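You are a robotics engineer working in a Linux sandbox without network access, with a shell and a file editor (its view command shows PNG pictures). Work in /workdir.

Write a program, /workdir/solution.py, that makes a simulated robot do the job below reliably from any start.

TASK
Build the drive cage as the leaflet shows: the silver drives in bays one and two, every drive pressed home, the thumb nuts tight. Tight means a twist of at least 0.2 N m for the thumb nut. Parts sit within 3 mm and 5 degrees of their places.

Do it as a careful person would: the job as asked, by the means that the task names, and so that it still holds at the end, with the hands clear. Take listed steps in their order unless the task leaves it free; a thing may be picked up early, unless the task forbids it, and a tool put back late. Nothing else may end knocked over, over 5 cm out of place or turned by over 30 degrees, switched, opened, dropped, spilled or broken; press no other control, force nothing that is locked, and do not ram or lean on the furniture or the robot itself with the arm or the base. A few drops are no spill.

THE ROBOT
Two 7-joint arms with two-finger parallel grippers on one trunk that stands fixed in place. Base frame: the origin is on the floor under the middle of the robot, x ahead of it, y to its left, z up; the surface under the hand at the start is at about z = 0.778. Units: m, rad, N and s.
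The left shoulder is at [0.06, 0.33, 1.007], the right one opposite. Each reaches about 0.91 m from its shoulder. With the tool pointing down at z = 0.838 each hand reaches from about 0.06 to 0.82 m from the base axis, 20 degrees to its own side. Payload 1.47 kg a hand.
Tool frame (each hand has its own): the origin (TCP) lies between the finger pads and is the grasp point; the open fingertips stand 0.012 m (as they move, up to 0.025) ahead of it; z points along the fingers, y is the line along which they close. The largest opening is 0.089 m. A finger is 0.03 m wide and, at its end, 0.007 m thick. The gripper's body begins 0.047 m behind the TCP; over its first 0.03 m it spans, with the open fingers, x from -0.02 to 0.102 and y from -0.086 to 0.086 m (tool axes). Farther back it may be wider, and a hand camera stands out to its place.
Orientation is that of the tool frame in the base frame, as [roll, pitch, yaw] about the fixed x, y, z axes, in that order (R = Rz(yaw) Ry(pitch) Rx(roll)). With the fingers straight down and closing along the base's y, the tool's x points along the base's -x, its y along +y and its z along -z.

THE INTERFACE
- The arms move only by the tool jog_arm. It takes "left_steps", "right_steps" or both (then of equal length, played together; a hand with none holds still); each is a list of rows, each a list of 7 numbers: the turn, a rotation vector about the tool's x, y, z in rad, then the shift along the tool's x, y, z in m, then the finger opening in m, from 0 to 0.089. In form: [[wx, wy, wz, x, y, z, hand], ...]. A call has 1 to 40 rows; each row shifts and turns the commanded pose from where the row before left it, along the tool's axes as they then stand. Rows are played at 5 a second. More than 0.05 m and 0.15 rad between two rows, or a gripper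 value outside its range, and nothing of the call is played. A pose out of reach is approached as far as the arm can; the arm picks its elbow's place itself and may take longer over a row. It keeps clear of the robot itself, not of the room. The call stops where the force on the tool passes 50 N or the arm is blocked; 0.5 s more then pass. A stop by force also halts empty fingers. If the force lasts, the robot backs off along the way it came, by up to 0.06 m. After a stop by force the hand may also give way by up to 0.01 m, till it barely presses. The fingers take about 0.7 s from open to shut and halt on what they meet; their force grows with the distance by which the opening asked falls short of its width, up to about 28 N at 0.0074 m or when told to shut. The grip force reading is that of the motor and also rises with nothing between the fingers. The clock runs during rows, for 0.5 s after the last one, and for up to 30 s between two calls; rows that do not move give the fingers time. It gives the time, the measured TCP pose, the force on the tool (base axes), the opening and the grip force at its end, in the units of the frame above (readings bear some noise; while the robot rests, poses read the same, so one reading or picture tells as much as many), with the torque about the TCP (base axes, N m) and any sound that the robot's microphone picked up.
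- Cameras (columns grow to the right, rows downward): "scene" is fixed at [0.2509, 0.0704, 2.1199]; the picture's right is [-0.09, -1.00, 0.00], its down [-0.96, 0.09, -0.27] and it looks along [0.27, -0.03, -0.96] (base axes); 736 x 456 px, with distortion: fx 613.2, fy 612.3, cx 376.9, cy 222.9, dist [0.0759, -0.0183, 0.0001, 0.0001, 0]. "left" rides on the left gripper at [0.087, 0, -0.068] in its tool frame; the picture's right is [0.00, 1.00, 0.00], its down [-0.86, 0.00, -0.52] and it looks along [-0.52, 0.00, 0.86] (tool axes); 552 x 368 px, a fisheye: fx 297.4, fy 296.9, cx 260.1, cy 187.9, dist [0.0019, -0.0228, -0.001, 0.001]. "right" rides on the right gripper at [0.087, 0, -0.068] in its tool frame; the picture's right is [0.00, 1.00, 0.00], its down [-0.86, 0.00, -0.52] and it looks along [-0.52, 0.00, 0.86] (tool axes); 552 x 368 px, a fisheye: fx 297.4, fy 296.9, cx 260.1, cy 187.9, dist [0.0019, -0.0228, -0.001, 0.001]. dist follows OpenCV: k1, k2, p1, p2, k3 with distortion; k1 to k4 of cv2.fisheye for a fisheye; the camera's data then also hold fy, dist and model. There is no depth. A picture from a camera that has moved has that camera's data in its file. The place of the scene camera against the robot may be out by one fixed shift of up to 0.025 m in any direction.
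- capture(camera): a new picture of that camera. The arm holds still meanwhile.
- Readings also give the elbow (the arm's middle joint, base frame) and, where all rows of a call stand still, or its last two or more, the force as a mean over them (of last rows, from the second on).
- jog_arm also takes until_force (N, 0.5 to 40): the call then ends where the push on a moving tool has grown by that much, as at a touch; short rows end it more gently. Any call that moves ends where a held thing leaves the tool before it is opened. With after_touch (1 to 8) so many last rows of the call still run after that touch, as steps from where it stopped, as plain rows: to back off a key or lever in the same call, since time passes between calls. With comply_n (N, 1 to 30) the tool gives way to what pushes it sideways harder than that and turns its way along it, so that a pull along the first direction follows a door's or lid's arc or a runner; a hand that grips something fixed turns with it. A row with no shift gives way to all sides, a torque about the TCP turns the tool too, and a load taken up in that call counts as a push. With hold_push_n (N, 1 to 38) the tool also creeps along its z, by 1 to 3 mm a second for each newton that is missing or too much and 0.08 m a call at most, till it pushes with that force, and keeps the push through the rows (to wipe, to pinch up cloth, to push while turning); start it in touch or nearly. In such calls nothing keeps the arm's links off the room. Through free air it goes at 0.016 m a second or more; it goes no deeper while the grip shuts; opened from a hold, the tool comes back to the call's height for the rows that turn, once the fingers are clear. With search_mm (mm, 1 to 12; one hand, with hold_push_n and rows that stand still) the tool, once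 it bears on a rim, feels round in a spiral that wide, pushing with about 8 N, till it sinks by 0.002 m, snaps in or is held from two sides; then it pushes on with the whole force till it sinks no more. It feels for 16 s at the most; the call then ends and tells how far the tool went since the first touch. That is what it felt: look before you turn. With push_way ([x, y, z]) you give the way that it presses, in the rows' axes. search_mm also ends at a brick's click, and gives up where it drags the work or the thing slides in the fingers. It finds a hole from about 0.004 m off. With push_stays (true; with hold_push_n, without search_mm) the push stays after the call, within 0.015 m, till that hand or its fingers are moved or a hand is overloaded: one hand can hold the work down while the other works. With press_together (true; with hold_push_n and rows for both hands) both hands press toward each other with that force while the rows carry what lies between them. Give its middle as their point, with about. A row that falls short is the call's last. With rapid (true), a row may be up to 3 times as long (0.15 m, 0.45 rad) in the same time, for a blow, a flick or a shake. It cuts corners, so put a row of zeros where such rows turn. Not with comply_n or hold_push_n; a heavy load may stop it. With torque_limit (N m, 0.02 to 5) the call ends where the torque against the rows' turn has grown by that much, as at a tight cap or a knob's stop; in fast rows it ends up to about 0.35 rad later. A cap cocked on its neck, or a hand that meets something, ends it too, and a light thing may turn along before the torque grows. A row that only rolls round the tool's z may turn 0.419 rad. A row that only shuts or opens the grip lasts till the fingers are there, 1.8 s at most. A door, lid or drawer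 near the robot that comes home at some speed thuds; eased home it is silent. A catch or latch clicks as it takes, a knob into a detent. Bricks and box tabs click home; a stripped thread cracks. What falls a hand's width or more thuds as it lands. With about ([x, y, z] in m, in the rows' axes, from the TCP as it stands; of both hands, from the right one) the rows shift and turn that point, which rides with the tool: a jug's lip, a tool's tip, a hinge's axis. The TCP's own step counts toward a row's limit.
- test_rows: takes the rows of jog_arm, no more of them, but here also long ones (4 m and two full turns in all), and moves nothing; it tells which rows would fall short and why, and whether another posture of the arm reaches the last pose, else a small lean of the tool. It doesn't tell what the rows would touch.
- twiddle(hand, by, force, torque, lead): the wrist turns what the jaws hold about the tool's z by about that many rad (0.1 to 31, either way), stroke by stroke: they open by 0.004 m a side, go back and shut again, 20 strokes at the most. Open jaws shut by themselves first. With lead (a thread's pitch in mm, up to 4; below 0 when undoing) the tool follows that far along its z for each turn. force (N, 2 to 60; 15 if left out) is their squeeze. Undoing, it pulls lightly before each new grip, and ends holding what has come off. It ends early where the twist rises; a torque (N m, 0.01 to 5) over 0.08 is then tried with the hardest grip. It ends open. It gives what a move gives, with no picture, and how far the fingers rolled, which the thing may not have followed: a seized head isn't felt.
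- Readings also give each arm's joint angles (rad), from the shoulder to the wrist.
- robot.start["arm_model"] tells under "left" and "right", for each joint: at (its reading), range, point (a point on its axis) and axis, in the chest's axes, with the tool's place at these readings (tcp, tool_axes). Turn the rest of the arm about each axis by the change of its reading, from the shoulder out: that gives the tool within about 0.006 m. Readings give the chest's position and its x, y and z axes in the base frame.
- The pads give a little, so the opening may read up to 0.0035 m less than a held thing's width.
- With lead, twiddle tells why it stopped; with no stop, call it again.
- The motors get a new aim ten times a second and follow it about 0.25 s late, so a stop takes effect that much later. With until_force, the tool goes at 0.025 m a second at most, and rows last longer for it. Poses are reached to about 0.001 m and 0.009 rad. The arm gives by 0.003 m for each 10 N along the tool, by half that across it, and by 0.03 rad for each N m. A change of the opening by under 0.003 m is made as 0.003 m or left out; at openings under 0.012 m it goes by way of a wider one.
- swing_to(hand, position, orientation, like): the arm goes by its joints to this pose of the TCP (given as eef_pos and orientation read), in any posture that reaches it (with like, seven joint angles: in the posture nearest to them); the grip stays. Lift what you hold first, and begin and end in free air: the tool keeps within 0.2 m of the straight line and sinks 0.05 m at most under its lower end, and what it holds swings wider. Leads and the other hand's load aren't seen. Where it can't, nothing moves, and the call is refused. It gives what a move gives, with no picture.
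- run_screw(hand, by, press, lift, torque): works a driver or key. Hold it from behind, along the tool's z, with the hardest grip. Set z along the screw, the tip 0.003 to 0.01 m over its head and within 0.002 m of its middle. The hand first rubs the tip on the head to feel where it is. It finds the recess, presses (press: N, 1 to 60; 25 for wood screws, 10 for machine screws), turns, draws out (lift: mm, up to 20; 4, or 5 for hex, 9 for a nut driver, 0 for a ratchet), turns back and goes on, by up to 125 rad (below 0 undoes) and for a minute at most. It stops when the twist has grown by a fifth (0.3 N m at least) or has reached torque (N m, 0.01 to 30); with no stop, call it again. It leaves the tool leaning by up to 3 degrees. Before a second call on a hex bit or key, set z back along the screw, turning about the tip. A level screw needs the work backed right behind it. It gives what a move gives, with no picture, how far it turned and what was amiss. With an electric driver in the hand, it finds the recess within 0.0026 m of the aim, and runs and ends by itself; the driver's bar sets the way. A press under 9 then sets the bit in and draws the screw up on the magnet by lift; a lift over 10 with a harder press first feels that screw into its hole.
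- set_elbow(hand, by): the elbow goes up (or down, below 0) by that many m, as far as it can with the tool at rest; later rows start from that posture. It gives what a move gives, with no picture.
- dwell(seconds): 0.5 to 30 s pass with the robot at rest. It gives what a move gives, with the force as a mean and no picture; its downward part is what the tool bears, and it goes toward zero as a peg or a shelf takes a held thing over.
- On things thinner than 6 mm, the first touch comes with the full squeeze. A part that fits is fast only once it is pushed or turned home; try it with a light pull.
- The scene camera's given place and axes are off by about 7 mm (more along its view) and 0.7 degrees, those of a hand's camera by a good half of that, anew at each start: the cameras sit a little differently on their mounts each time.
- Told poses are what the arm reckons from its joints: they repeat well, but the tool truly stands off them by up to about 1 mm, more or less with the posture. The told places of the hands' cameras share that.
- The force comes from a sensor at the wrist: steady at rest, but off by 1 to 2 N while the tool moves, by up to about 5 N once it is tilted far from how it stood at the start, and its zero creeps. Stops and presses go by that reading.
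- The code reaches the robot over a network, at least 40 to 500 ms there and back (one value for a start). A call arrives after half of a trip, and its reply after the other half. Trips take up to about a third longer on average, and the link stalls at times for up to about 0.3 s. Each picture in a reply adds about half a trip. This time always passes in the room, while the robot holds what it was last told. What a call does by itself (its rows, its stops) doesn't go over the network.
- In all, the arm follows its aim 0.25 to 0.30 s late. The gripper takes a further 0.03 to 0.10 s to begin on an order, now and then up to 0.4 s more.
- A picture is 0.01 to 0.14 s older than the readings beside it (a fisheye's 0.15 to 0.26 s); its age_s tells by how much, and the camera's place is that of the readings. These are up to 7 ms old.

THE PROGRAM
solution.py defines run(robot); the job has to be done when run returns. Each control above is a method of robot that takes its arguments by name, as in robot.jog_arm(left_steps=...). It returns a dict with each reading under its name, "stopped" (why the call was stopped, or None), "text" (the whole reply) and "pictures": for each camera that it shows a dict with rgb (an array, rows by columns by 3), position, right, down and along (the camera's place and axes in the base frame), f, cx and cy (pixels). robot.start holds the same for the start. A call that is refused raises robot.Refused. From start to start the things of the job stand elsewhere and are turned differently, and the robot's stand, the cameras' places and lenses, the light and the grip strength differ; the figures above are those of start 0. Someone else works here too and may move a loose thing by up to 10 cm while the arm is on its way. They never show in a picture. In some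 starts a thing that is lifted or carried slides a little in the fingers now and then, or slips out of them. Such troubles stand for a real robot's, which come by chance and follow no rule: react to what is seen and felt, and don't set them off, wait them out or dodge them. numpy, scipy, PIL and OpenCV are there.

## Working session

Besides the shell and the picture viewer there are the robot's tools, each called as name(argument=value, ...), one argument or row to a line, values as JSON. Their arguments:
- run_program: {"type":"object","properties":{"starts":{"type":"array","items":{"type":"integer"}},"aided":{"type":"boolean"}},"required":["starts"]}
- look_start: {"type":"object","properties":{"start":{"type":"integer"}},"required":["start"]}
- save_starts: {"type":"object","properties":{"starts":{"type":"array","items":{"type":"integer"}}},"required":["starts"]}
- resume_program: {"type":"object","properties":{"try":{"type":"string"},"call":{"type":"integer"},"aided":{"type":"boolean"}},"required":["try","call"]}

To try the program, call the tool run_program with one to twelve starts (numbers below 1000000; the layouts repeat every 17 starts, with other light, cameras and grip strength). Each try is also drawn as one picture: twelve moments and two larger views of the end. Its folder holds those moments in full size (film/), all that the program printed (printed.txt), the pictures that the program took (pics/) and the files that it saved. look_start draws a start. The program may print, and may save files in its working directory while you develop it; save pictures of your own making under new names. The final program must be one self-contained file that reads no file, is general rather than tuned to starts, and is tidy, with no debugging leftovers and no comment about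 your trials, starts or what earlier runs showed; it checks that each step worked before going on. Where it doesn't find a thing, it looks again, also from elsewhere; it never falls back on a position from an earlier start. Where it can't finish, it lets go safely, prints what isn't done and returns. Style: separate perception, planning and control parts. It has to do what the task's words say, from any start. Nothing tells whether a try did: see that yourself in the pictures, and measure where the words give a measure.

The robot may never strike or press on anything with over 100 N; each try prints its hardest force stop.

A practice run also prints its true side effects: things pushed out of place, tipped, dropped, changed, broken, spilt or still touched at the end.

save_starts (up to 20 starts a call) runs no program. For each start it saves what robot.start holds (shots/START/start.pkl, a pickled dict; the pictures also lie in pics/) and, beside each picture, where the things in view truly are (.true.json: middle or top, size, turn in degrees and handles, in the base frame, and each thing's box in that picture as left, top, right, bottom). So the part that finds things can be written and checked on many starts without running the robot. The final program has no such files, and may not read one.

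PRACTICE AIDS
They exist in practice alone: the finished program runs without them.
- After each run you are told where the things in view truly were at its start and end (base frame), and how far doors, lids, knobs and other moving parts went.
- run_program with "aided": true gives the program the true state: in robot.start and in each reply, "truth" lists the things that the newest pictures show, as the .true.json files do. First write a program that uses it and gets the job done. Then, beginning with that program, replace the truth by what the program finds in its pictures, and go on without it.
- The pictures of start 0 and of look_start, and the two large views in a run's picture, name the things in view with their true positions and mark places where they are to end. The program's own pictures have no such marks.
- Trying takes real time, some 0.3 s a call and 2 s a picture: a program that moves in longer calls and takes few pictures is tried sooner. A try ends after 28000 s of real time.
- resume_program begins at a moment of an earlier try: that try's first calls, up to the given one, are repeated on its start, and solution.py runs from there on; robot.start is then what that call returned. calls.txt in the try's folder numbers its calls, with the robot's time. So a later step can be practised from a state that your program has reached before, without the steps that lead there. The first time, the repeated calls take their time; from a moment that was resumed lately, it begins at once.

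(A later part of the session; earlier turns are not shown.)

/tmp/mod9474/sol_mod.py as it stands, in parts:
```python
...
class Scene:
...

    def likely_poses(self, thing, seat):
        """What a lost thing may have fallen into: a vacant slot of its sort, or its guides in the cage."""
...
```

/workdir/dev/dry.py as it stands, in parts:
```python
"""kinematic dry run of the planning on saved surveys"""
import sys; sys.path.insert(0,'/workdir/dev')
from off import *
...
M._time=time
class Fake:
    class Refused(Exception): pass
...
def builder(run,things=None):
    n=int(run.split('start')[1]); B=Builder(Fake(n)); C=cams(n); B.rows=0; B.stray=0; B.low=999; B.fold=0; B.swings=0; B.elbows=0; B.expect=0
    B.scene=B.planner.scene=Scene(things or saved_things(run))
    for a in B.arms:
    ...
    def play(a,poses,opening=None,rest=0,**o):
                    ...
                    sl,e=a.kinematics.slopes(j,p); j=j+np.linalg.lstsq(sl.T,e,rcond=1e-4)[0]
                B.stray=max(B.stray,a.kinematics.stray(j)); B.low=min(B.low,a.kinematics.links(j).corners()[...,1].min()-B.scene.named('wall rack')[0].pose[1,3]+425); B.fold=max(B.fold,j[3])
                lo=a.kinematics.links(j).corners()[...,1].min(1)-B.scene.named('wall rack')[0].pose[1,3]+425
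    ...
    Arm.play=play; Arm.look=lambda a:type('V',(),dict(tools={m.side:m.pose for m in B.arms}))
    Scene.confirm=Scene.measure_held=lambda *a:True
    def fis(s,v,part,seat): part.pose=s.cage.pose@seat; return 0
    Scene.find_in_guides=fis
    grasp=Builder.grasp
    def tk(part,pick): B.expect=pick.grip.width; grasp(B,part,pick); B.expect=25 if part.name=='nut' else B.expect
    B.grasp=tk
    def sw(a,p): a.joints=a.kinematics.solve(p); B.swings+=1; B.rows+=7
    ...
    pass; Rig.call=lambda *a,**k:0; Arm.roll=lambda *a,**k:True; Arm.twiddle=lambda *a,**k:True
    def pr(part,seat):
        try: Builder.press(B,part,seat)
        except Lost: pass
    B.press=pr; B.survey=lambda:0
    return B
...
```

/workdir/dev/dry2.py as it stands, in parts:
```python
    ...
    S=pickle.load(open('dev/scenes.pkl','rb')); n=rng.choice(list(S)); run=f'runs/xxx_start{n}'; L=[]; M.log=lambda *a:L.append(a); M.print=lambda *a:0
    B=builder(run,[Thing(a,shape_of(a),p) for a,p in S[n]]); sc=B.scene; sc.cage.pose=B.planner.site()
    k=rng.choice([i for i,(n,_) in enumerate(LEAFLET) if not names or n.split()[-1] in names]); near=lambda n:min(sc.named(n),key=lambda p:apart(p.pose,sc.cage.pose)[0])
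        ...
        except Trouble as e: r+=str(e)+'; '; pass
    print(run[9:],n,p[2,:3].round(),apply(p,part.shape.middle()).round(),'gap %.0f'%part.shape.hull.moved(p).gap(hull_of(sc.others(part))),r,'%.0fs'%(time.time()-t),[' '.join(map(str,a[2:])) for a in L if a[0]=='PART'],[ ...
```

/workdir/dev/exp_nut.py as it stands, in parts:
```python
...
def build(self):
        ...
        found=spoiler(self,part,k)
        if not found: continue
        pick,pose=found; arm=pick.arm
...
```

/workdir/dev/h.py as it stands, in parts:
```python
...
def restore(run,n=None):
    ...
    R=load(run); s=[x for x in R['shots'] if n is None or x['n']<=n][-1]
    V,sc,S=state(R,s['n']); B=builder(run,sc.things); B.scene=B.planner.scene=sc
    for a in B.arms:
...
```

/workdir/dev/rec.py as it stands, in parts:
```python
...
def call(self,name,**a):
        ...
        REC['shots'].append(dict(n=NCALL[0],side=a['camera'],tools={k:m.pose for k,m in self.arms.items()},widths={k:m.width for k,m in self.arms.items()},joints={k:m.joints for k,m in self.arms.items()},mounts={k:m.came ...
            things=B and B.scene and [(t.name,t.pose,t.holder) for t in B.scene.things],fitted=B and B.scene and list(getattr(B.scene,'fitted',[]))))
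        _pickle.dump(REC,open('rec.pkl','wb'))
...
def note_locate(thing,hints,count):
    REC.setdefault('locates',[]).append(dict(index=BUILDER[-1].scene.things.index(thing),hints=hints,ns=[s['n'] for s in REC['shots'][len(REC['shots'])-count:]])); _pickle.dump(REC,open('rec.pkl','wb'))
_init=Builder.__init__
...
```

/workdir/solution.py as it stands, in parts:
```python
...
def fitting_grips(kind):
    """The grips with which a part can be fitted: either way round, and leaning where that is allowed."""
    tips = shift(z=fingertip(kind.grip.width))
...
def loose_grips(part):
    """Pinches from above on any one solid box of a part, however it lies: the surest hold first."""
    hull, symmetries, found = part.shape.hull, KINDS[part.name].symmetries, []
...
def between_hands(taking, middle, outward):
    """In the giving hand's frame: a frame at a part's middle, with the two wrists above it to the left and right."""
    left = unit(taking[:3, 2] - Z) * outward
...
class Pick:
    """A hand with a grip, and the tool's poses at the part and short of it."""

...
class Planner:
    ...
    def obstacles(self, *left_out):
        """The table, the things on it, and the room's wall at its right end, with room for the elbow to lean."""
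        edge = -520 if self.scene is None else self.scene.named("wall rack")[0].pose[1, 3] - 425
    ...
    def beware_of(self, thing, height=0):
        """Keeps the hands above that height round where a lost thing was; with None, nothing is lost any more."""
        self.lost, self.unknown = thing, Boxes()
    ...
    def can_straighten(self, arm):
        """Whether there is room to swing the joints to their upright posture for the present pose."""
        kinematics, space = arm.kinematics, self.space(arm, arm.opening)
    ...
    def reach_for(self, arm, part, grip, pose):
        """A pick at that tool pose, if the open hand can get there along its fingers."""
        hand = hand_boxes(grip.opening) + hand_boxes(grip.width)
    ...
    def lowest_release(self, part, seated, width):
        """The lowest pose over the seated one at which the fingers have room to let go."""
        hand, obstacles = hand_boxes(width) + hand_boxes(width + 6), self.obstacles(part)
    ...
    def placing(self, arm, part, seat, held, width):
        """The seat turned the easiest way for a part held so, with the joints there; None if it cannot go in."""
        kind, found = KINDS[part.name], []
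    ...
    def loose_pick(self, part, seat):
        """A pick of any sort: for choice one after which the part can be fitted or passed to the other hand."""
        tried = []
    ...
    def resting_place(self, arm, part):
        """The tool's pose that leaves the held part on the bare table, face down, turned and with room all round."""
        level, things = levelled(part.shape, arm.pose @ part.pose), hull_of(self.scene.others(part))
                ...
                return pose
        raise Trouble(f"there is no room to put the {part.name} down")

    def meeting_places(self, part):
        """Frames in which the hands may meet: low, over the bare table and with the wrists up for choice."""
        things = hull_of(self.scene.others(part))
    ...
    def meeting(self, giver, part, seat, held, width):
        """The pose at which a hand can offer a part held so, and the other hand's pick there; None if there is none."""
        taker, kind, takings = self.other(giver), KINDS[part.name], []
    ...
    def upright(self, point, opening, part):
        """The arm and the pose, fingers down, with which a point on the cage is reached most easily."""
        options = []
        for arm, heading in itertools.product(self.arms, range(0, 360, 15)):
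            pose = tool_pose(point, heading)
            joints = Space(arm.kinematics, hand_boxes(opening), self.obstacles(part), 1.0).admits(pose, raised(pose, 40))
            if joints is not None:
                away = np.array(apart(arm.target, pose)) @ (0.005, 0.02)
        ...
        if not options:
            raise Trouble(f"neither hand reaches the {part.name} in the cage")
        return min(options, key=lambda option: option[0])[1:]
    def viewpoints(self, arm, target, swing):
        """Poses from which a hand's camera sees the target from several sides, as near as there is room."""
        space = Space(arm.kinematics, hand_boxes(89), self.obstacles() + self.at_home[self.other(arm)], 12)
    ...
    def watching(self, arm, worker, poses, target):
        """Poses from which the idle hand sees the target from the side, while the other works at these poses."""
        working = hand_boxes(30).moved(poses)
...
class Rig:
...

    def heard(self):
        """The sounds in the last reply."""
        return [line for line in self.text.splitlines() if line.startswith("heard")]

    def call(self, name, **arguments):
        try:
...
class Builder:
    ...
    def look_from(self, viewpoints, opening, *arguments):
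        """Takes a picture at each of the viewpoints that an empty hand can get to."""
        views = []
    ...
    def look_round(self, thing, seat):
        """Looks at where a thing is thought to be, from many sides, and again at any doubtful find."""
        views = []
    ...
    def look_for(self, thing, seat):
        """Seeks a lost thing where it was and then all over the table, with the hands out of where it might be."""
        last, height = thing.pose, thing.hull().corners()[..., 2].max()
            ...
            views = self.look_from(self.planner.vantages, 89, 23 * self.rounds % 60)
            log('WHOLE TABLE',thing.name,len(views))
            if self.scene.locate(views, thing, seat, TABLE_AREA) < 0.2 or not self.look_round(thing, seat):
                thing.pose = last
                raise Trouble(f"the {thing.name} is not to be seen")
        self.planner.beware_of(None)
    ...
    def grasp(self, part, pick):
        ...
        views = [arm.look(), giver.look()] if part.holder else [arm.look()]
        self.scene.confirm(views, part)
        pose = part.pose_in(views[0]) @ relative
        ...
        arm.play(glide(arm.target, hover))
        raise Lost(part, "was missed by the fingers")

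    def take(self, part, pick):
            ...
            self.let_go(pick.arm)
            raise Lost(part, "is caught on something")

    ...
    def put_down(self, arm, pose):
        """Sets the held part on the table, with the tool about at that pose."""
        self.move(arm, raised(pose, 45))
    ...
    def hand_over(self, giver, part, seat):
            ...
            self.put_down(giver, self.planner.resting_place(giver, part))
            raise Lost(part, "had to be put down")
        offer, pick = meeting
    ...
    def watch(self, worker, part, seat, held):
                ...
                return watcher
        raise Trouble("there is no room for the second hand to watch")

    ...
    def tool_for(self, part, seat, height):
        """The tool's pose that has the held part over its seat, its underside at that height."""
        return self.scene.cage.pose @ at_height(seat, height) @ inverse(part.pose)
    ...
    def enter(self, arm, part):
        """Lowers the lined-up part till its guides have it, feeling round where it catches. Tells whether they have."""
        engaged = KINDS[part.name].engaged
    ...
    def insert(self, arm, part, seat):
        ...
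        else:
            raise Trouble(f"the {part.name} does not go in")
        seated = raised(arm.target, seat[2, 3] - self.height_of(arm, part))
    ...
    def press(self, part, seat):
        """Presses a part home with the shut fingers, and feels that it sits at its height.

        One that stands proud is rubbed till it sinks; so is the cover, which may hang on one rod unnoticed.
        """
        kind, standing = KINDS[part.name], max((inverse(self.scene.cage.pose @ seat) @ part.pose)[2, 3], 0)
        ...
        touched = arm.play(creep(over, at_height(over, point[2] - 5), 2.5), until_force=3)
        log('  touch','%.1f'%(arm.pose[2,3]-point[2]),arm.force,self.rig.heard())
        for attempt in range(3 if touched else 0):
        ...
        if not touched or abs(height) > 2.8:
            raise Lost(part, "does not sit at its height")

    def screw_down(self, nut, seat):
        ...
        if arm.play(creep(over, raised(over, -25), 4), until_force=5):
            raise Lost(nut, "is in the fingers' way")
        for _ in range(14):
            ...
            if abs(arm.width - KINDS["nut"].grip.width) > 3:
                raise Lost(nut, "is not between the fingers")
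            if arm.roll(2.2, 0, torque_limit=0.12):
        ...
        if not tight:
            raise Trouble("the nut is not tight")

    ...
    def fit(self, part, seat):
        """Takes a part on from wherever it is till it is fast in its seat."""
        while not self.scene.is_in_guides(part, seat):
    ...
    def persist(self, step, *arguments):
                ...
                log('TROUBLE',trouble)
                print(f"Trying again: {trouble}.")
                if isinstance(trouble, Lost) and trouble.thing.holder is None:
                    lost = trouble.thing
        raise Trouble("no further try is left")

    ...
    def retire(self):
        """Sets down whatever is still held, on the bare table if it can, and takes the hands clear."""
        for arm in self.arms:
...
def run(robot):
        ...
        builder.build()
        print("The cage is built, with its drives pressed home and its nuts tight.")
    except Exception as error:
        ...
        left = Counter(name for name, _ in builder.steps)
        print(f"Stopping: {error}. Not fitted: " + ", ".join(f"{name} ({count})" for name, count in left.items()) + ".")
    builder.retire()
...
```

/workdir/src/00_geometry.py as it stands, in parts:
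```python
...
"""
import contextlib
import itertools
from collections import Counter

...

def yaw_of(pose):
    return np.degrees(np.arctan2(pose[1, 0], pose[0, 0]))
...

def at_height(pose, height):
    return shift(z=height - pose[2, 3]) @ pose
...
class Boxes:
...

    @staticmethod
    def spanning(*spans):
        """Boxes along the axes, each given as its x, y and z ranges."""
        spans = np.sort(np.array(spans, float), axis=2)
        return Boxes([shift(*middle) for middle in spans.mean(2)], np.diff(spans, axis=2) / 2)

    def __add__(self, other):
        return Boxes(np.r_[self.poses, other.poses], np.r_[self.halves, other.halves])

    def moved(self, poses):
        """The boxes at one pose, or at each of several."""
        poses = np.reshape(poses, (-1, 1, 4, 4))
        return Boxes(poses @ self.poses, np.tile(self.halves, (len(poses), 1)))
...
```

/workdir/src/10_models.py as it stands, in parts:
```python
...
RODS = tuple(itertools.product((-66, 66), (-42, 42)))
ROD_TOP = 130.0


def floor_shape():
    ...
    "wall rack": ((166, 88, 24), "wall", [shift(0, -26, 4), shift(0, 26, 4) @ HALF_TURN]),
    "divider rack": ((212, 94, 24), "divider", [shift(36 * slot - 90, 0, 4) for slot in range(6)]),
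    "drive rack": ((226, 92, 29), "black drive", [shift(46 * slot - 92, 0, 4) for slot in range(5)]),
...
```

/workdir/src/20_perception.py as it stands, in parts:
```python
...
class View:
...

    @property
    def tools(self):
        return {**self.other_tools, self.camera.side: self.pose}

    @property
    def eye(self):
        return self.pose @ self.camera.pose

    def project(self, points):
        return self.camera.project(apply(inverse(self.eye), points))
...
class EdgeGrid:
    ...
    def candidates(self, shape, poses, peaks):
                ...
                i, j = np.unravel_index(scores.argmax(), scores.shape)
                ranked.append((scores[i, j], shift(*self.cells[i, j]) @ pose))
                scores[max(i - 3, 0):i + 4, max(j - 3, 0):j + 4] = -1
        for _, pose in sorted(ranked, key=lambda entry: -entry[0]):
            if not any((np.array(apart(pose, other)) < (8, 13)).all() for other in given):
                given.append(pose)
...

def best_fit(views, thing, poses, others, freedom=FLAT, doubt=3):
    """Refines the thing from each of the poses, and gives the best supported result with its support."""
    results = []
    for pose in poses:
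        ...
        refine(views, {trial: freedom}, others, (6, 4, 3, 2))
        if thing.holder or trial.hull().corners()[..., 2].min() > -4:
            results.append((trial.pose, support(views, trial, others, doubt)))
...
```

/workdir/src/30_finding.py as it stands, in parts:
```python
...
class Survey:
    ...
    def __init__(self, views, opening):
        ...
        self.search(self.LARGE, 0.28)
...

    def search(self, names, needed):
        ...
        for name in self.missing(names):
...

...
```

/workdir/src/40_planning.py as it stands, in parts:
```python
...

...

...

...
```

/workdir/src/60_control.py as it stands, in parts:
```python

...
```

```bash
cd /workdir; cat > /tmp/e.py <<'E'
import sys; sys.path.insert(0,'/workdir/dev')
from ed import *
sub(30,'''    def likely_poses(self, thing, seat):''','''    def confirm_for_grasp(self, views, part):
        """The same from near by, where it also shows for sure on which side a loose nut has its collar."""
        believed = part.pose
        if part.name == "nut" and part.holder is None:
            over = grounded(part.shape, believed @ shift(z=18) @ turn(X, 180), part.hull().corners()[..., 2].min())
            freedom = in_own_axes(self.SETTLED, believed)
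            part.pose = right_way_round(views, part, [believed, over], self.others(part), freedom)
        self.confirm(views, part)
        if apart(believed, part.pose)[1] > 90:
            raise Trouble(f"the {part.name} lies the other way round")

    def likely_poses(self, thing, seat):''')
sub(80,'self.scene.confirm(views, part)','self.scene.confirm_for_grasp(views, part)')
sub(60,'''    def heard(self):
        """The sounds in the last reply."""
        return [line for line in self.text.splitlines() if line.startswith("heard")]

''','')
sub(80,',self.rig.heard())',')',0)
E
python3 /tmp/e.py; sed -i 's/Scene.confirm=Scene.measure_held=/Scene.confirm=Scene.confirm_for_grasp=Scene.measure_held=/' dev/dry.py; python3 dev/build.py; awk 'length>120{print FILENAME":"FNR": "$0}' src/*.py | grep -v '#D' | cut -c1-220; python3 -m pyflakes solution.py 2>&1 | head
```

```text
2272 lines
src/10_models.py:277: NUT_STANCES = [shift(), shift(z=14) @ turn(X, 180)] + [shift(z=12.6) @ spin @ turn(X, 90) @ shift(z=-9) for spin in spins(12)]
src/20_perception.py:273:             total[border - i:border - i + size[0], border - j:border - j + size[1]] += (form @ self.layer(k)).reshape(size)
src/30_finding.py:53:     """Of poses with the same outline, the one that is borne out best; one like the expected has the benefit of doubt."""
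src/30_finding.py:99:         self.fingers = [calibrate_on_fingers([view for view in views if view.camera is camera], opening) for camera in cameras]
src/30_finding.py:119:                 poses = {"nut": spins(360), "backplane": [shift(z=10) @ spin for spin in spins(5)]}.get(name, spins(4, 180))
src/30_finding.py:196:         """Whether the thing would rest on something, and reach into another only as the hints do, in slots or guides."""
src/30_finding.py:206:         return max((find for find in finds if self.is_possible(find[0])), key=lambda find: find[1], default=(self.thing.pose, 0.0))
src/30_finding.py:333:             thing.pose = search.settled(right_way_round(views, thing, self.ways_round(thing, pose), others, FREE, expected))
src/30_finding.py:346:             slews = [shift(x) @ turn(Y, angle) @ slide for slide in slides for x in (0, -6, 6) for angle in (0, -8, 8, -16, 16)]
src/30_finding.py:356:         return [self.cage.pose @ raised(seat, height) for height in np.arange(0, KINDS[part.name].engaged - seat[2, 3] + 3, 5)]
src/30_finding.py:362:         return (part.holder is None and np.hypot(*relative[:2, 3]) < 3 and seat[2, 3] + relative[2, 3] < kind.engaged + 1
src/40_planning.py:182:             self.checked[key] = self.joints(start) is not None and self.joints(end) is not None and self.has_room(start, end)
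src/50_choices.py:19:     return [Grip(raised(kind.grip.pose @ spin @ tips @ turn(Y, lean) @ inverse(tips), 15 * abs(np.sin(np.radians(lean)))),
src/50_choices.py:34:         places = [np.linspace(1 - size / 2, size / 2 - 1, 7) if size > 8 else [-size / 2 - 5, 0.8 - size / 2, size / 2 - 0.8, size / 2 + 5]
src/50_choices.py:46:                     found += [(cost, Grip(pose @ spin, width, play, -pad[touching, 2].min() < 6)) for spin in spins(180)]
src/50_choices.py:119:                      (azimuth + offset / 2) * arm.outward, elevation) for x, y, distance, azimuth, elevation in VANTAGES]
src/50_choices.py:202:         costs = (np.linalg.norm(spots[:, :2] - arm.pose[:2, 3], axis=1) + np.linalg.norm(spots[:, :2] - (450, 0), axis=1)
src/50_choices.py:215:         risks = spots[:, 2] / 60 + 5 * np.clip(1 - things.distances(spots * [1, 1, 0] + 5 * Z).min(0) / 120, 0, 1) + np.abs(spots[:, 1]) / 200
src/50_choices.py:217:         places = [(risk + np.abs(angles).sum() / 40, spot, angles) for angles in turns for spot, risk in zip(spots, risks)]
src/50_choices.py:225:         for grip in (Grip(drawn_back(grip.pose, short), grip.width) for short in (0, 2.5) for grip in fitting_grips(kind)):
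src/50_choices.py:228:             poses = [pose for pose in poses if hand.moved([drawn_back(pose, back) for back in (0, 25, 50)]).gap(giving_hand) > 2.5]
src/50_choices.py:230:                 takings += [(grip, pose, between_hands(pose, apply(held, part.shape.middle()), giver.outward)) for pose in poses]
src/50_choices.py:238:                 space = Space(taker.kinematics, hand_boxes(grip.opening), obstacles + giver.kinematics.links(joints).grown(10), 15)
src/50_choices.py:258:             joints = Space(arm.kinematics, hand_boxes(opening), self.obstacles(part), 1.0).admits(pose, raised(pose, 40))
src/50_choices.py:293:         choices = itertools.product((250, 285, 330), np.arange(0, 181, 15) * arm.outward, (30, 42), (0, -45, 45, -90, 90))
src/50_choices.py:310:             return crowding / 4 + np.linalg.norm(pose[:2, 3] - middle) + 3 * abs(yaw_of(pose) + 90) + 200 * tilt_of(pose)
src/80_job.py:202:         poses = [raised(seated, kind.entry + ARRIVAL - seat[2, 3]), self.planner.lowest_release(part, seated, kind.grip.width)]
src/80_job.py:233:             close = (np.array(apart(at_height(arm.pose, goal[2, 3]), goal)) < (1.5, 1)).all() and apart(arm.pose, goal)[0] < 4
src/80_job.py:350:         """Tries a step again after trouble. What was lost is looked for first, and what fails twice in the hand is laid aside."""
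python3.13: No module named pyflakes
```

```bash
cd /workdir; cp -r src /tmp/src_v6; cat > src/50_choices.py <<'E'


class Room:
    """What the arms have to keep clear of. Until there is a scene they keep high over the table."""

    TABLE = Boxes.spanning(((150, 1100), (-800, 900), (-50, 0)))
    UNSEEN = Boxes.spanning(((150, 1100), (-800, 900), (0, 140)), ((790, 1100), (-400, 400), (0, 270)))

    def __init__(self, arms):
        self.arms, self.scene, self.lost, self.unknown = arms, None, None, Boxes()
        self.at_home = {arm: (hand_boxes(89).moved(arm.home)
                              + arm.kinematics.links(arm.kinematics.solve(arm.home))).grown(25) for arm in arms}

    def obstacles(self, *left_out):
        """The table, the things on it, and the room's wall at its right end, with room for the elbow to lean."""
        edge = -520 if self.scene is None else self.scene.named("wall rack")[0].pose[1, 3] - 425
        wall = Boxes.spanning(((100, 1100), (edge - 100, edge), (0, 900)),
                              ((-500, 100), (edge - 100, edge + Kinematics.LEAN), (0, 900)))
        room = self.TABLE + self.unknown + wall
        return room + (self.UNSEEN if self.scene is None else hull_of(self.scene.others(self.lost, *left_out)))

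    def beware_of(self, thing, height=0):
        """Keeps the hands above that height round where a lost thing was; with None, nothing is lost any more."""
        self.lost, self.unknown = thing, Boxes()
        if thing is not None:
            x, y, _ = apply(thing.pose, thing.shape.middle())
            self.unknown = Boxes.spanning(((x - 110, x + 110), (y - 110, y + 110), (0, height)))

    def space_now(self, arm, opening):
        """The space of an arm with the other one where it is."""
        obstacles = self.obstacles() + arm.other.boxes().grown(0 if arm.other.held else 15)
        return Space(arm.kinematics, arm.body() + hand_boxes(opening), obstacles)

    def space_alone(self, arm, body, margin, *left_out):
        """The space of an arm with the other one at home."""
        return Space(arm.kinematics, body, self.obstacles(*left_out) + self.at_home[arm.other], margin)

    def can_straighten(self, arm):
        """Whether there is room to swing the joints to their upright posture for the present pose."""
        kinematics, space = arm.kinematics, self.space_now(arm, arm.opening)
        upright, here = kinematics.solve(arm.target), inverse(kinematics.forward(arm.joints)[0]) @ arm.target
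        if upright is None:
            return False
        postures = np.linspace(arm.joints, upright, 12)
        gaps = [kinematics.links(joints).gap(space.obstacles, 5) for joints in postures]
        poses = [kinematics.forward(joints)[0] @ here for joints in postures]
        return min(gaps) > gaps[0] - 5 and space.gap(poses) > 7

    def route(self, arm, goal, opening):
        space = self.space_now(arm, opening)
        if arm.held is None:
            return Router(space).route(arm.target, arm.joints, goal, 42)
        load = arm.held.hull().corners().mean((0, 1))
        return Router(space, load, hull_of(self.scene.things)).route(arm.target, arm.joints, goal, 30)

    def clear_above(self, arm):
        """The pose straight above at which the held part, or else the hand, is clear of everything."""
        body, obstacles = arm.load() if arm.held else arm.body(), self.obstacles()
        for height in range(0, 260, 4):
            pose = raised(arm.target, height)
            if body.moved(pose).gap(obstacles) > 10 or arm.kinematics.solve(raised(pose, 8), arm.joints) is None:
                break
        return pose

    def clear_behind(self, arm):
        """The pose back along the empty fingers at which they are clear of everything."""
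        hand, obstacles = hand_boxes(arm.width), self.obstacles() + arm.other.boxes()
        poses = [drawn_back(arm.target, back) for back in range(30, 150, 10)]
        return next((pose for pose in poses if hand.moved(pose).gap(obstacles) > 14), poses[-1])


# ----------------------------------------------------------------------------
# Planning: from where to look
# ----------------------------------------------------------------------------

SURVEY_OPENING = 60

# Where the left camera is aimed to survey the table (x, y, distance, azimuth, elevation); the right one mirrors it.
VANTAGES = [(400, 330, 340, 0, 71), (540, 400, 340, 30, 74), (680, 300, 340, 0, 84), (790, 100, 380, 0, 107),
            (640, 40, 340, 0, 84), (520, 0, 320, 70, 69), (380, 30, 340, 0, 74), (520, 120, 320, -70, 69)]


def aim(camera, target, distance, azimuth, elevation, spin=0.0):
    """The tool pose from which the camera has the target in the middle of its picture, turned by spin."""
    eye = shift(*target) @ turn(Z, azimuth - 90) @ turn(X, elevation + 90) @ turn(Z, spin)
    return drawn_back(eye, distance) @ inverse(camera.pose)


def table_viewpoints(room, arm, offset):
    """Poses from which a hand's camera sees its half of the table; the offset makes them differ from time to time."""
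    space = Space(arm.kinematics, hand_boxes(SURVEY_OPENING), room.obstacles())
    for x, y, distance, azimuth, elevation in VANTAGES:
        target = (x - offset, (y - offset) * arm.outward, 0)
        pose = aim(arm.camera, target, distance, (azimuth + offset / 2) * arm.outward, elevation)
        if space.admits(pose) is not None:
            yield pose


def close_viewpoints(room, arm, target, swing):
    """Poses from which a hand's camera sees the target from several sides, as near as there is room."""
    space = room.space_alone(arm, hand_boxes(89), 12)
    for azimuth, elevation in ((0, 50), (60, 45), (120, 45), (180, 55), (-60, 55), (-120, 55), (90, 80)):
        for distance in range(240, 460, 40):
            poses = [aim(arm.camera, target, distance, (azimuth + swing) * arm.outward, elevation, spin)
                     for spin in range(0, 360, 45)]
            options = [(arm.kinematics.strain(joints), pose)
                       for pose in poses if (joints := space.admits(pose)) is not None]
            if options:
                yield cheapest(options)
                break


def watching_viewpoints(room, arm, poses, target):
    """Poses from which the idle hand sees the target from the side, while the other works at these poses."""
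    worker, working = arm.other.kinematics, hand_boxes(30).moved(poses)
    for joints in map(worker.solve, poses):
        working += Boxes() if joints is None else worker.links(joints)
    space = Space(arm.kinematics, hand_boxes(89), room.obstacles() + working.grown(25), 12)
    closing = np.degrees(np.arctan2(*poses[0][1::-1, 1]))

    def cost(choice):
        distance, azimuth, elevation, spin = choice
        askew = abs((azimuth - closing + 90) % 180 - 90)
        return (abs(askew - 25) / 25 + (elevation - 30) / 15 + (distance - 250) / 50 + abs(spin) / 60
                + abs(azimuth - 70 * arm.outward) / 100)

    azimuths = np.arange(0, 181, 15) * arm.outward
    for choice in sorted(itertools.product((250, 285, 330), azimuths, (30, 42), (0, -45, 45, -90, 90)), key=cost):
        pose = aim(arm.camera, target, *choice)
        eye = apply(pose, arm.camera.pose[:3, 3])
        joints = None if hand_boxes(30).moved(poses[0]).hide(eye, target[None]).any() else space.admits(pose)
        if joints is not None and arm.kinematics.ease(joints) > 0.25:
            yield pose


# ----------------------------------------------------------------------------
# Planning: which hand, which grip, and where things are put
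# ----------------------------------------------------------------------------

ARRIVAL = 22
STEEPEST = 70
PAD = np.array(list(itertools.product((-12, -6, 0, 6, 12), [0], -np.arange(0.5, 30))))


def fitting_grips(kind):
    """The grips with which a part can be fitted: either way round, and leaning where that is allowed."""
    tips = shift(z=fingertip(kind.grip.width))
    for lean, spin in itertools.product(kind.leans, spins(180)):
        pose = kind.grip.pose @ spin @ tips @ turn(Y, lean) @ inverse(tips)
        yield Grip(raised(pose, 15 * abs(np.sin(np.radians(lean)))), kind.grip.width)


def pinch_places(size):
    """Where the fingertips may go on a face of that size: across a broad one, or about the edges of a narrow one."""
    if size > 8:
        return np.linspace(1 - size / 2, size / 2 - 1, 7)
    return [-size / 2 - 5, 0.8 - size / 2, size / 2 - 0.8, size / 2 + 5]


def pinches(shape, box, tips, width):
    """The grips, each with a cost, that put the fingertips at that pose on one box of a shape; none if it is no hold."""
    touching = PAD[box.distances(apply(tips, PAD))[0] == 0]
    if len(touching) < 5:
        return []
    pose = drawn_back(tips, fingertip(width))
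    lever = np.linalg.norm(apply(tips, touching.mean(0)) - shape.middle())
    for play in (12, 6, 3):
        if (hand_boxes(width + 1.5) + hand_boxes(min(width + play, 89))).moved(pose).gap(shape.hull, 1) > 0.3:
            cost = lever / 40 + 0.4 * np.sqrt(len(PAD) / len(touching)) + 3 / play
            return [(cost, Grip(pose @ spin, width, play, touching[:, 2].min() > -6)) for spin in spins(180)]
    return []


def loose_grips(part):
    """Pinches from above on any one solid box of a part, however it lies: the surest hold first."""
    symmetries, options = KINDS[part.name].symmetries, []
    solids = zip(part.shape.boxes.poses, part.shape.hull.halves)
    for (centre, half), axis, angle in itertools.product(solids, range(3), range(0, 360, 15)):
        frame = centre @ make_pose(np.roll(np.eye(3), axis - 1, axis=0))
        across, width, along = 2 * np.roll(half, 1 - axis)
        lean = min(lean_of(part.pose @ symmetry @ frame @ turn(Y, angle)) for symmetry in symmetries)
        if width > 82 or lean > STEEPEST:
            continue
        for x, z in itertools.product(pinch_places(across), pinch_places(along)):
            found = pinches(part.shape, Boxes([centre], [half]), frame @ shift(x, 0, z) @ turn(Y, angle), width)
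            options += [(cost + lean / 40, grip) for cost, grip in found]
    slants = NUT_SLANTS if part.name == "nut" and tilt_of(part.pose) > 60 else []
    return slants + by_cost(options)


def between_hands(taking, middle, outward):
    """In the giving hand's frame: a frame at a part's middle, with the two wrists above it to the left and right."""
    left = unit(taking[:3, 2] - Z) * outward
    up = unit(np.cross(np.cross(left, -taking[:3, 2] - Z + 1e-3 * X), left))
    return make_pose(np.c_[np.cross(left, up), left, up], middle)


class Pick:
    """A hand with a grip, and the tool's poses at the part and short of it."""

    def __init__(self, arm, grip, pose, hover, joints):
        self.arm, self.grip, self.pose, self.hover, self.joints = arm, grip, pose, hover, joints


class Planner:
    """Chooses how parts are taken, passed from hand to hand, put down and fitted.

    held is always a part's pose in the tool frame, and width the opening of the fingers on it.
    """

    def __init__(self, room):
        self.room, self.arms, self.scene = room, room.arms, room.scene

    def reach_for(self, arm, part, grip, pose):
        """A pick at that tool pose, if the open hand can get there along its fingers."""
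        hand = hand_boxes(grip.opening) + hand_boxes(grip.width)
        space = self.room.space_alone(arm, hand, 0.8, part)
        if space.gap(pose) < space.margin:
            return None
        everything = self.room.obstacles()
        for back in range(40, 130, 10):
            if hand.moved(drawn_back(pose, back)).gap(everything) > 10:
                way = [drawn_back(pose, back * share) for share in (0, 0.25, 0.5, 0.75, 1)]
                joints = space.admits(*way) if space.joints(raised(pose, 40)) is not None else None
                return None if joints is None else Pick(arm, grip, pose, way[-1], joints)
        return None

    def lowest_release(self, part, seated, width):
        """The lowest pose over the seated one at which the fingers have room to let go."""
        hand, obstacles = hand_boxes(width) + hand_boxes(width + 6), self.room.obstacles(part)
        for height in range(110):
            if hand.moved(raised(seated, height)).gap(obstacles, 3) > 1.2:
                return raised(seated, height)
        return raised(seated, 110)

    def placing(self, arm, part, seat, held, width):
        """The seat turned the easiest way for a part held so, with the joints there; None if it cannot go in."""
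        kind, options = KINDS[part.name], []
        space = self.room.space_alone(arm, hand_boxes(width), 1.0, part)
        for symmetry in kind.symmetries:
            seated = self.scene.cage.pose @ seat @ symmetry @ inverse(held)
            if lean_of(seated) > 50 or arm.kinematics.solve(seated) is None:
                continue
            release = self.lowest_release(part, seated, width)
            joints = space.admits(release, raised(seated, kind.entry + ARRIVAL - seat[2, 3]))
            if joints is not None and (release - seated)[2, 3] < min(kind.engaged - seat[2, 3], 45):
                options.append((arm.kinematics.strain(joints), (seat @ symmetry, joints)))
        return cheapest(options)

    def direct_pick(self, part, seat):
        """The easiest pick after which the same hand can fit the part, if there is one."""
        kind, options = KINDS[part.name], []
        for arm, grip in itertools.product(self.arms, fitting_grips(kind)):
            picks = [self.reach_for(arm, part, grip, part.pose @ symmetry @ grip.pose) for symmetry in kind.symmetries]
            placing = any(picks) and self.placing(arm, part, seat, inverse(grip.pose), grip.width)
            if placing:
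                options += [(arm.kinematics.strain(pick.joints, placing[1]) + lean_of(grip.pose) / 15, pick)
                            for pick in filter(None, picks)]
        return cheapest(options)

    def loose_picks(self, part):
        arms = sorted(self.arms, key=lambda arm: apart(arm.home, part.pose)[0])
        for grip, arm in itertools.product(loose_grips(part), arms):
            poses = [part.pose @ symmetry @ grip.pose for symmetry in KINDS[part.name].symmetries]
            picks = [self.reach_for(arm, part, grip, pose) for pose in poses if lean_of(pose) < STEEPEST]
            if any(picks):
                yield cheapest((arm.kinematics.strain(pick.joints) + lean_of(pick.pose) / 10, pick)
                               for pick in filter(None, picks))

    def loose_pick(self, part, seat):
        """A pick of any sort: for choice one after which the part can be fitted or passed to the other hand."""
        tried = []
        for pick in itertools.islice(self.loose_picks(part), 80):
            hold = pick.arm, part, seat, inverse(pick.grip.pose), pick.grip.width
            if self.placing(*hold) or self.meeting(*hold):
                return pick
            tried.append(pick)
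        if not tried:
            raise Lost(part, "seems to lie where neither hand can take it")
        return tried[0]

    def upright(self, point, opening, part):
        """The arm and the pose, fingers down, with which a point on the cage is reached most easily."""
        options = []
        for arm, heading in itertools.product(self.arms, range(0, 360, 15)):
            pose, space = tool_pose(point, heading), Space(arm.kinematics, hand_boxes(opening), self.room.obstacles(part), 1)
            joints = space.admits(pose, raised(pose, 40))
            if joints is not None:
                away = np.dot(apart(arm.target, pose), (0.005, 0.02))
                options.append((arm.kinematics.strain(joints) + away, (arm, pose)))
        if not options:
            raise Trouble(f"neither hand reaches the {part.name} in the cage")
        return cheapest(options)

    def resting_place(self, arm):
        """The tool's pose that leaves the held part on the bare table, face down, turned and with room all round."""
        part = arm.held
        level, things = levelled(part.shape, arm.pose @ part.pose), hull_of(self.scene.things)
        level = shift(*-apply(level, part.shape.middle())[:2]) @ level
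        spots = np.array(list(itertools.product(range(280, 601, 20), range(-360, 401, 20), [5])))
        detours = sum(np.linalg.norm(spots[:, :2] - place, axis=1) for place in (arm.pose[:2, 3], (450, 0)))
        crowding = np.maximum(140 - things.distances(spots).min(0), 0)
        space = self.room.space_alone(arm, arm.body(), 8)
        for spot, yaw in itertools.product(spots[np.argsort(detours + 10 * crowding)[:150]], (90, -90, 45, -45, 0)):
            pose = shift(*spot[:2]) @ turn(Z, yaw) @ level @ inverse(part.pose)
            if space.admits(raised(pose, arm.slide + 30)) is not None and space.joints(pose) is not None:
                return pose
        raise Trouble(f"there is no room to put the {part.name} down")

    def meeting_places(self, part):
        """Frames in which the hands may meet: low, over the bare table and with the wrists up for choice."""
        spots = np.array(list(itertools.product(range(300, 601, 50), range(-200, 201, 50), (90, 140, 190))))
        nearest = hull_of(self.scene.others(part)).distances(spots * [1, 1, 0] + 5 * Z).min(0)
        risks = spots[:, 2] / 60 + 5 * np.clip(1 - nearest / 120, 0, 1) + np.abs(spots[:, 1]) / 200
        turns = itertools.product((0, -30, 30), (0, -30, 30, -60, 60, -90, 90, -135, 135, 180), (0, -20, 20))
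        places = by_cost((risk + np.abs(angles).sum() / 40, (spot, angles))
                         for angles in turns for spot, risk in zip(spots, risks))
        return [shift(*spot) @ turn(Z, yaw) @ turn(Y, pitch) @ turn(X, roll)
                for spot, (yaw, pitch, roll) in places[:3000]]

    def takings(self, taker, part, seat, held, giving_hand):
        """Grips for fitting a part that is in the other hand, each with its pose in that hand's frame."""
        kind, found = KINDS[part.name], []
        for short, grip in itertools.product((0, 2.5), fitting_grips(kind)):
            grip = Grip(drawn_back(grip.pose, short), grip.width)
            hand = (hand_boxes(grip.opening) + hand_boxes(grip.width)).moved([shift(z=-back) for back in (0, 25, 50)])
            poses = [held @ symmetry @ grip.pose for symmetry in kind.symmetries]
            poses = [pose for pose in poses if hand.moved(pose).gap(giving_hand) > 2.5]
            if poses and len(found) < 4 and self.placing(taker, part, seat, inverse(grip.pose), grip.width):
                found += [(grip, pose) for pose in poses]
        return found

    def meeting(self, giver, part, seat, held, width):
        """The pose at which a hand can offer a part held so, and the other hand's pick there; None if there is none."""
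        taker, obstacles, middle = giver.other, self.room.obstacles(part), apply(held, part.shape.middle())
        giving_hand = hand_boxes(width) + hand_boxes(min(width + 10, 89))
        giving = Space(giver.kinematics, giving_hand + part.shape.hull.moved(held), obstacles, 22)
        takings = [(grip, pose, inverse(between_hands(pose, middle, giver.outward)))
                   for grip, pose in self.takings(taker, part, seat, held, giving_hand)]
        for place, (grip, taking, frame) in itertools.product(self.meeting_places(part) if takings else (), takings):
            offer = place @ frame
            joints = giving.admits(offer, drawn_back(offer, 40))
            if joints is None or giver.kinematics.ease(joints) < 0.2:
                continue
            pose, hover = offer @ taking, drawn_back(offer @ taking, 50)
            giving_arm = giver.kinematics.links(joints).grown(10)
            joints = Space(taker.kinematics, hand_boxes(grip.opening), obstacles + giving_arm, 15).admits(pose, hover)
            if joints is not None and taker.kinematics.ease(joints) > 0.2:
                return offer, Pick(taker, grip, pose, hover, joints)
        return None

    def better_sites(self):
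        """Where the cage would be clearly better built than where its floor is, the best place first.

        A good site is level, before the robot, with the numbers toward it and with room all round.
        """
        floor, cage = self.scene.cage, Boxes.spanning(((-76, 76), (-58, 58), (0, ROD_TOP)))
        wishes = [(thing.hull(), 70 if thing.name in RACKS else 55) for thing in self.scene.others(floor)]
        middle = np.array([self.scene.named("divider rack")[0].pose[0, 3] / 2 + 170, 0])

        def cost(pose):
            crowding = sum((wish - cage.moved(pose).gap(hull, wish)) ** 2 for hull, wish in wishes)
            askew = 3 * abs(yaw_of(pose) + 90) + 200 * tilt_of(pose)
            return crowding / 4 + np.linalg.norm(pose[:2, 3] - middle) + askew

        sites = [shift(x, y) @ turn(Z, -90) for x in range(330, 531, 15) for y in range(-150, 181, 15)]
        return by_cost(option for option in zip(map(cost, sites), sites) if option[0] < cost(floor.pose) - 70)

    def floor_pick(self, site):
        """The easiest pick by a rod with which the floor can be set on the site, if there is one."""
        floor, options = self.scene.cage, []
        for arm, (x, y), spin in itertools.product(self.arms, RODS, spins(180)):
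            grip = Grip(tool_pose((x, y, 107), np.degrees(np.arctan2(y, x)) + 90) @ spin, 4.3)
            pick = self.reach_for(arm, floor, grip, floor.pose @ grip.pose)
            placing = self.reach_for(arm, floor, grip, site @ grip.pose)
            if pick and placing:
                options.append((arm.kinematics.strain(pick.joints, placing.joints), pick))
        return cheapest(options)
E
cat > src/80_job.py <<'E'


# ----------------------------------------------------------------------------
# The job: looking for things
# ----------------------------------------------------------------------------

class Lookout:
    """Takes the cameras round the table: to survey it, and to find what has been lost."""

    def __init__(self, motion):
        self.motion, self.room, self.rounds = motion, motion.room, 0

    def look_from(self, viewpoints, opening, *arguments):
        """Takes a picture at each of the viewpoints that an empty hand can get to."""
        views = []
        for arm in self.room.arms:
            self.motion.go_home(arm.other)
            for pose in () if arm.held else viewpoints(self.room, arm, *arguments):
                if self.motion.go(arm, pose, opening):
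                    views.append(arm.look())
        return views

    def survey(self):
        """Finds all the things of the job, if need be with a second round of pictures from elsewhere."""
        for arm in self.room.arms:
            arm.play(glide(arm.target, at_height(arm.target, 350)), SURVEY_OPENING)
        views = []
        for arm in self.room.arms:
            arm.swing(arm.home)
            arm.play([], rest=3)
            views.append(arm.look())
        for offset in (0, 50):
            views += self.look_from(table_viewpoints, SURVEY_OPENING, offset)
            survey = Survey(views, SURVEY_OPENING)
            if not survey.missing():
                return Scene(survey.itemised())
        raise Trouble("not found: " + ", ".join(survey.missing()))

    def fresh_offset(self):
        """A number below 60 that differs from one round of pictures to the next."""
        self.rounds += 1
        return 23 * self.rounds % 60

    def look_round(self, thing, seat):
        """Looks at where a thing is thought to be, from many sides, and again at any doubtful find."""
        views = []
        for needed in (0.4, 0.3):
            middle = apply(thing.pose, thing.shape.middle())[:2]
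            views += self.look_from(close_viewpoints, 89, np.r_[middle, 30], self.fresh_offset() - 30)
            #D log('LOCATE',thing.name,fmt(thing.pose),len(views)); note_locate(thing,seat,len(views))
            if self.room.scene.locate(views, thing, seat, (middle - 200, middle + 200)) > needed:
                #D log('FOUND',thing.name,fmt(thing.pose),truth_near(thing))
                return True
        return False

    def look_for(self, thing, seat):
        """Seeks a lost thing where it was and then all over the table, with the hands out of where it might be."""
        room, last, height = self.room, thing.pose, thing.hull().corners()[..., 2].max()
        room.beware_of(thing, height)
        for arm in room.arms:
            self.motion.rise(arm)
        while height > 20 and any(arm.boxes().gap(room.unknown) < 9 for arm in room.arms):
            height -= 10
            room.beware_of(thing, height)
        if not self.look_round(thing, seat):
            views = self.look_from(table_viewpoints, 89, self.fresh_offset())
            #D log('WHOLE TABLE',thing.name,len(views))
            if room.scene.locate(views, thing, seat, TABLE_AREA) < 0.2 or not self.look_round(thing, seat):
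                thing.pose = last
                raise Trouble(f"the {thing.name} is not to be seen")
        room.beware_of(None)


# ----------------------------------------------------------------------------
# The job: taking, passing and leaving parts
# ----------------------------------------------------------------------------

class Handler:
    """Gets parts into and out of the hands."""

    def __init__(self, motion):
        self.motion, self.scene, self.planner = motion, motion.room.scene, Planner(motion.room)

    def grasp(self, part, pick):
        """Shuts the fingers on a part, after a last look at it, and checks its width between them."""
        arm, grip = pick.arm, pick.grip
        self.motion.move(arm, pick.hover, grip.opening)
        relative = inverse(arm.other.pose @ part.pose if part.holder else part.pose) @ pick.pose
        views = [arm.look(), arm.other.look()] if part.holder else [arm.look()]
        self.scene.confirm_for_grasp(views, part)
        pose = part.pose_in(views[0]) @ relative
        hover = pose @ inverse(pick.pose) @ pick.hover
        advance = max(fingertip(grip.width) - fingertip(grip.opening), 0)
        way = [*glide(arm.target, hover), *creep(hover, pose, 4)]
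        if grip.shallow:
            way += creep(pose, drawn_back(pose, -advance - 4), 1.5)
        stopped = arm.play(way, until_force=4 if grip.shallow else 6)
        if not stopped or difference(pose, arm.pose)[2] > -4:
            #D log('  at',difference(pose,arm.pose)[:3],bool(stopped))
            arm.play([drawn_back(arm.pose, advance)] if stopped else [], rest=1)
            arm.play([], grip.width - 11, rest=1)
            #D log('  grip',part.name,arm.width,arm.force)
            if -3.5 < arm.width - grip.width < 6:
                return
            arm.play([], grip.opening, rest=1)
        arm.play(glide(arm.target, hover))
        raise Lost(part, "was missed by the fingers")

    def take(self, part, pick):
        self.grasp(part, pick)
        pick.arm.hold(part, pick.grip)
        if self.motion.rise(pick.arm):
            self.let_go(pick.arm)
            raise Lost(part, "is caught on something")

    def let_go(self, arm, gap=6):
        arm.part_with()
        arm.play([], arm.width + gap, rest=1)
        self.motion.withdraw(arm)

    def put_down(self, arm, pose):
        """Sets the held part on the table, with the tool about at that pose."""
        self.motion.move(arm, raised(pose, arm.slide + 30))
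        arm.play(creep(arm.target, raised(pose, -4), 3), until_force=6)
        self.let_go(arm, 12)

    def lay_aside(self, arm):
        """Lays the held part on the bare table, to be looked for and taken afresh."""
        part = arm.held
        self.motion.rise(arm)
        self.put_down(arm, self.planner.resting_place(arm))
        raise Lost(part, "had to be put down")

    def hand_over(self, giver, seat):
        """Passes the held part to the other hand so that it can be fitted, or else lays it aside."""
        part = giver.held
        offer, pick = self.planner.meeting(giver, part, seat, part.pose, giver.width) or self.lay_aside(giver)
        #D log('HAND OVER',fmt(offer),fmt(pick.pose))
        self.motion.go_home(pick.arm)
        self.motion.move(giver, offer)
        pick.pose, pick.hover = (giver.pose @ inverse(offer) @ pose for pose in (pick.pose, pick.hover))
        self.grasp(part, pick)
        giver.held = None
        pick.arm.hold(part, pick.grip)
        giver.play([], giver.width + 10, rest=1)
        self.motion.withdraw(giver)
        self.motion.go_home(giver)

    def set_floor(self):
        """Sets the cage's floor where both hands can work on it, unless it stands well as it is."""
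        floor = self.scene.cage
        for site in self.planner.better_sites()[:20]:
            pick = self.planner.floor_pick(site)
            #D log('SITE',fmt(floor.pose),'->',fmt(site),bool(pick))
            if pick is not None:
                self.take(floor, pick)
                self.put_down(pick.arm, site @ pick.grip.pose)
                floor.pose = site
                self.scene.confirm([pick.arm.look()], floor)
                return
        if tilt_of(floor.pose) > 1.5:
            raise Lost(floor, "does not stand level")


# ----------------------------------------------------------------------------
# The job: fitting a part
# ----------------------------------------------------------------------------

class Fitter:
    """Brings a part into its seat in the cage: one hand guides it while the other one watches."""

    def __init__(self, handler):
        self.handler, self.motion, self.planner, self.scene = handler, handler.motion, handler.planner, handler.scene

    def fit(self, part, seat):
        """Takes a part on from wherever it is till it is fast in its seat."""
        while not self.scene.is_in_guides(part, seat):
            if part.holder is None:
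                self.fetch(part, seat)
            arm = next(arm for arm in self.planner.arms if arm.held is part)
            placing = self.planner.placing(arm, part, seat, part.pose, arm.width)
            if placing is None:
                self.handler.hand_over(arm, seat)
            else:
                self.insert(arm, part, placing[0])
        if part.name == "nut":
            self.screw_down(part, seat)
        else:
            self.press(part, seat)
        self.scene.absorb(part, seat)

    def fetch(self, part, seat):
        pick = self.planner.direct_pick(part, seat)
        if pick is None:
            pick = self.planner.loose_pick(part, seat)
        else:
            held = inverse(pick.grip.pose)
            turned_seat = self.planner.placing(pick.arm, part, seat, held, pick.grip.width)[0]
            self.watch(pick.arm.other, part, turned_seat, held)
            self.scene.confirm([pick.arm.other.look()], self.scene.cage)
        #D log('PART',part.name,pick.arm.side,fmt(pick.pose),'%.1f'%pick.grip.width,pick.grip.opening,pick.grip.shallow)
        self.handler.take(part, pick)

    def watch(self, watcher, part, seat, held):
        """Brings the idle hand to where it sees the part go in."""
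        kind, seated = KINDS[part.name], self.scene.cage.pose @ seat @ inverse(held)
        poses = [raised(seated, kind.entry + ARRIVAL - seat[2, 3]),
                 self.planner.lowest_release(part, seated, kind.grip.width)]
        target = apply(self.scene.cage.pose, (*seat[:2, 3] * (part.name == "nut"), kind.entry))
        for pose in itertools.islice(watching_viewpoints(self.motion.room, watcher, poses, target), 8):
            if is_near(watcher.target, pose, 8, 3) or self.motion.reach(watcher, pose, 89):
                return
        raise Trouble("there is no room for the second hand to watch")

    def tool_for(self, part, seat, height):
        """The tool's pose that has the held part over its seat, its underside at that height."""
        return self.scene.cage.pose @ at_height(seat, height) @ inverse(part.pose)

    def height_in(self, arm):
        """How high the underside of the held part is in the cage."""
        return (inverse(self.scene.cage.pose) @ arm.pose @ arm.held.pose)[2, 3]

    def line_up(self, arm, part, seat):
        """Measures and corrects till the held part hangs just over its guides."""
        self.watch(arm.other, part, seat, part.pose)
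        for _ in range(4):
            self.scene.measure_held([arm.look(), arm.other.look()], part)
            goal = self.tool_for(part, seat, KINDS[part.name].entry + 4)
            #D log('  line up',difference(arm.pose,goal)*[1,1,1,57,57,57])
            close = is_near(at_height(arm.pose, goal[2, 3]), goal, 1.5, 1) and apart(arm.pose, goal)[0] < 4
            arm.play(glide(arm.target, goal, 6), rest=2, until_force=8)
            if close:
                return

    def lower(self, arm, height, stride, **options):
        """Takes the held part straight toward a height. Tells why it stopped, if it did."""
        #D if 0: pass
        return arm.play(creep(arm.target, raised(arm.target, height - self.height_in(arm)), stride), **options)

    def enter(self, arm, kind):
        """Lowers the lined-up part till its guides have it, feeling round where it catches. Tells whether they have."""
        for _ in range(3):
            if self.lower(arm, kind.engaged - 2, 2, until_force=5) and self.height_in(arm) > kind.engaged:
                #D log('  caught',arm.held.name,'%.1f'%self.height_in(arm),arm.force)
                arm.feel_in(3)
                #D log('  felt','%.1f'%self.height_in(arm))
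            if self.height_in(arm) < kind.engaged + 0.5:
                return True
            if self.height_in(arm) > kind.entry - 3:
                break
        return False

    def insert(self, arm, part, seat):
        """Leads the held part into its guides as far as the fingers can follow, lets go, and looks that it is in."""
        kind = KINDS[part.name]
        self.motion.move(arm, self.tool_for(part, seat, kind.entry + ARRIVAL))
        for _ in range(3):
            self.line_up(arm, part, seat)
            if self.enter(arm, kind):
                break
            self.lower(arm, kind.entry + 4, 3, until_force=8)
        else:
            raise Trouble(f"the {part.name} does not go in")
        if part.name != "nut":
            seated = raised(arm.target, seat[2, 3] - self.height_in(arm))
            release = self.planner.lowest_release(part, seated, arm.width)
            self.lower(arm, seat[2, 3] + (release - seated)[2, 3], 4, until_force=8, comply_n=2)
        #D log('  release',part.name,'%.1f'%self.height_in(arm),arm.force)
        arm.target = arm.pose
        self.handler.let_go(arm)
        self.scene.find_in_guides([arm.look(), arm.other.look()], part, seat)

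    def press(self, part, seat):
        """Presses a part home with the shut fingers, and feels that it sits at its height.

        One that stands proud is rubbed till it sinks; so is the cover, which may hang on one rod unnoticed.
        """
        kind, standing = KINDS[part.name], max((inverse(self.scene.cage.pose @ seat) @ part.pose)[2, 3], 0)
        point = apply(self.scene.cage.pose @ seat, kind.press) + fingertip(0) * Z
        arm, over = self.planner.upright(point + (standing + 12) * Z, 0, part)
        self.motion.move(arm, over, 0)
        touched = arm.play(creep(over, at_height(over, point[2] - 5), 2.5), until_force=3)
        #D log('  touch','%.1f'%(arm.pose[2,3]-point[2]),arm.force)
        for attempt in range(3 if touched else 0):
            if attempt:
                arm.feel_in(2)
            arm.play([], rest=10, hold_push_n=kind.force)
            #D log('  press','%.1f'%(arm.pose[2,3]-point[2]),arm.force)
            if arm.pose[2, 3] < point[2] + 2 and (attempt or part.name != "cover"):
                break
        height, arm.target = arm.pose[2, 3] - point[2], arm.pose
        self.motion.withdraw(arm)
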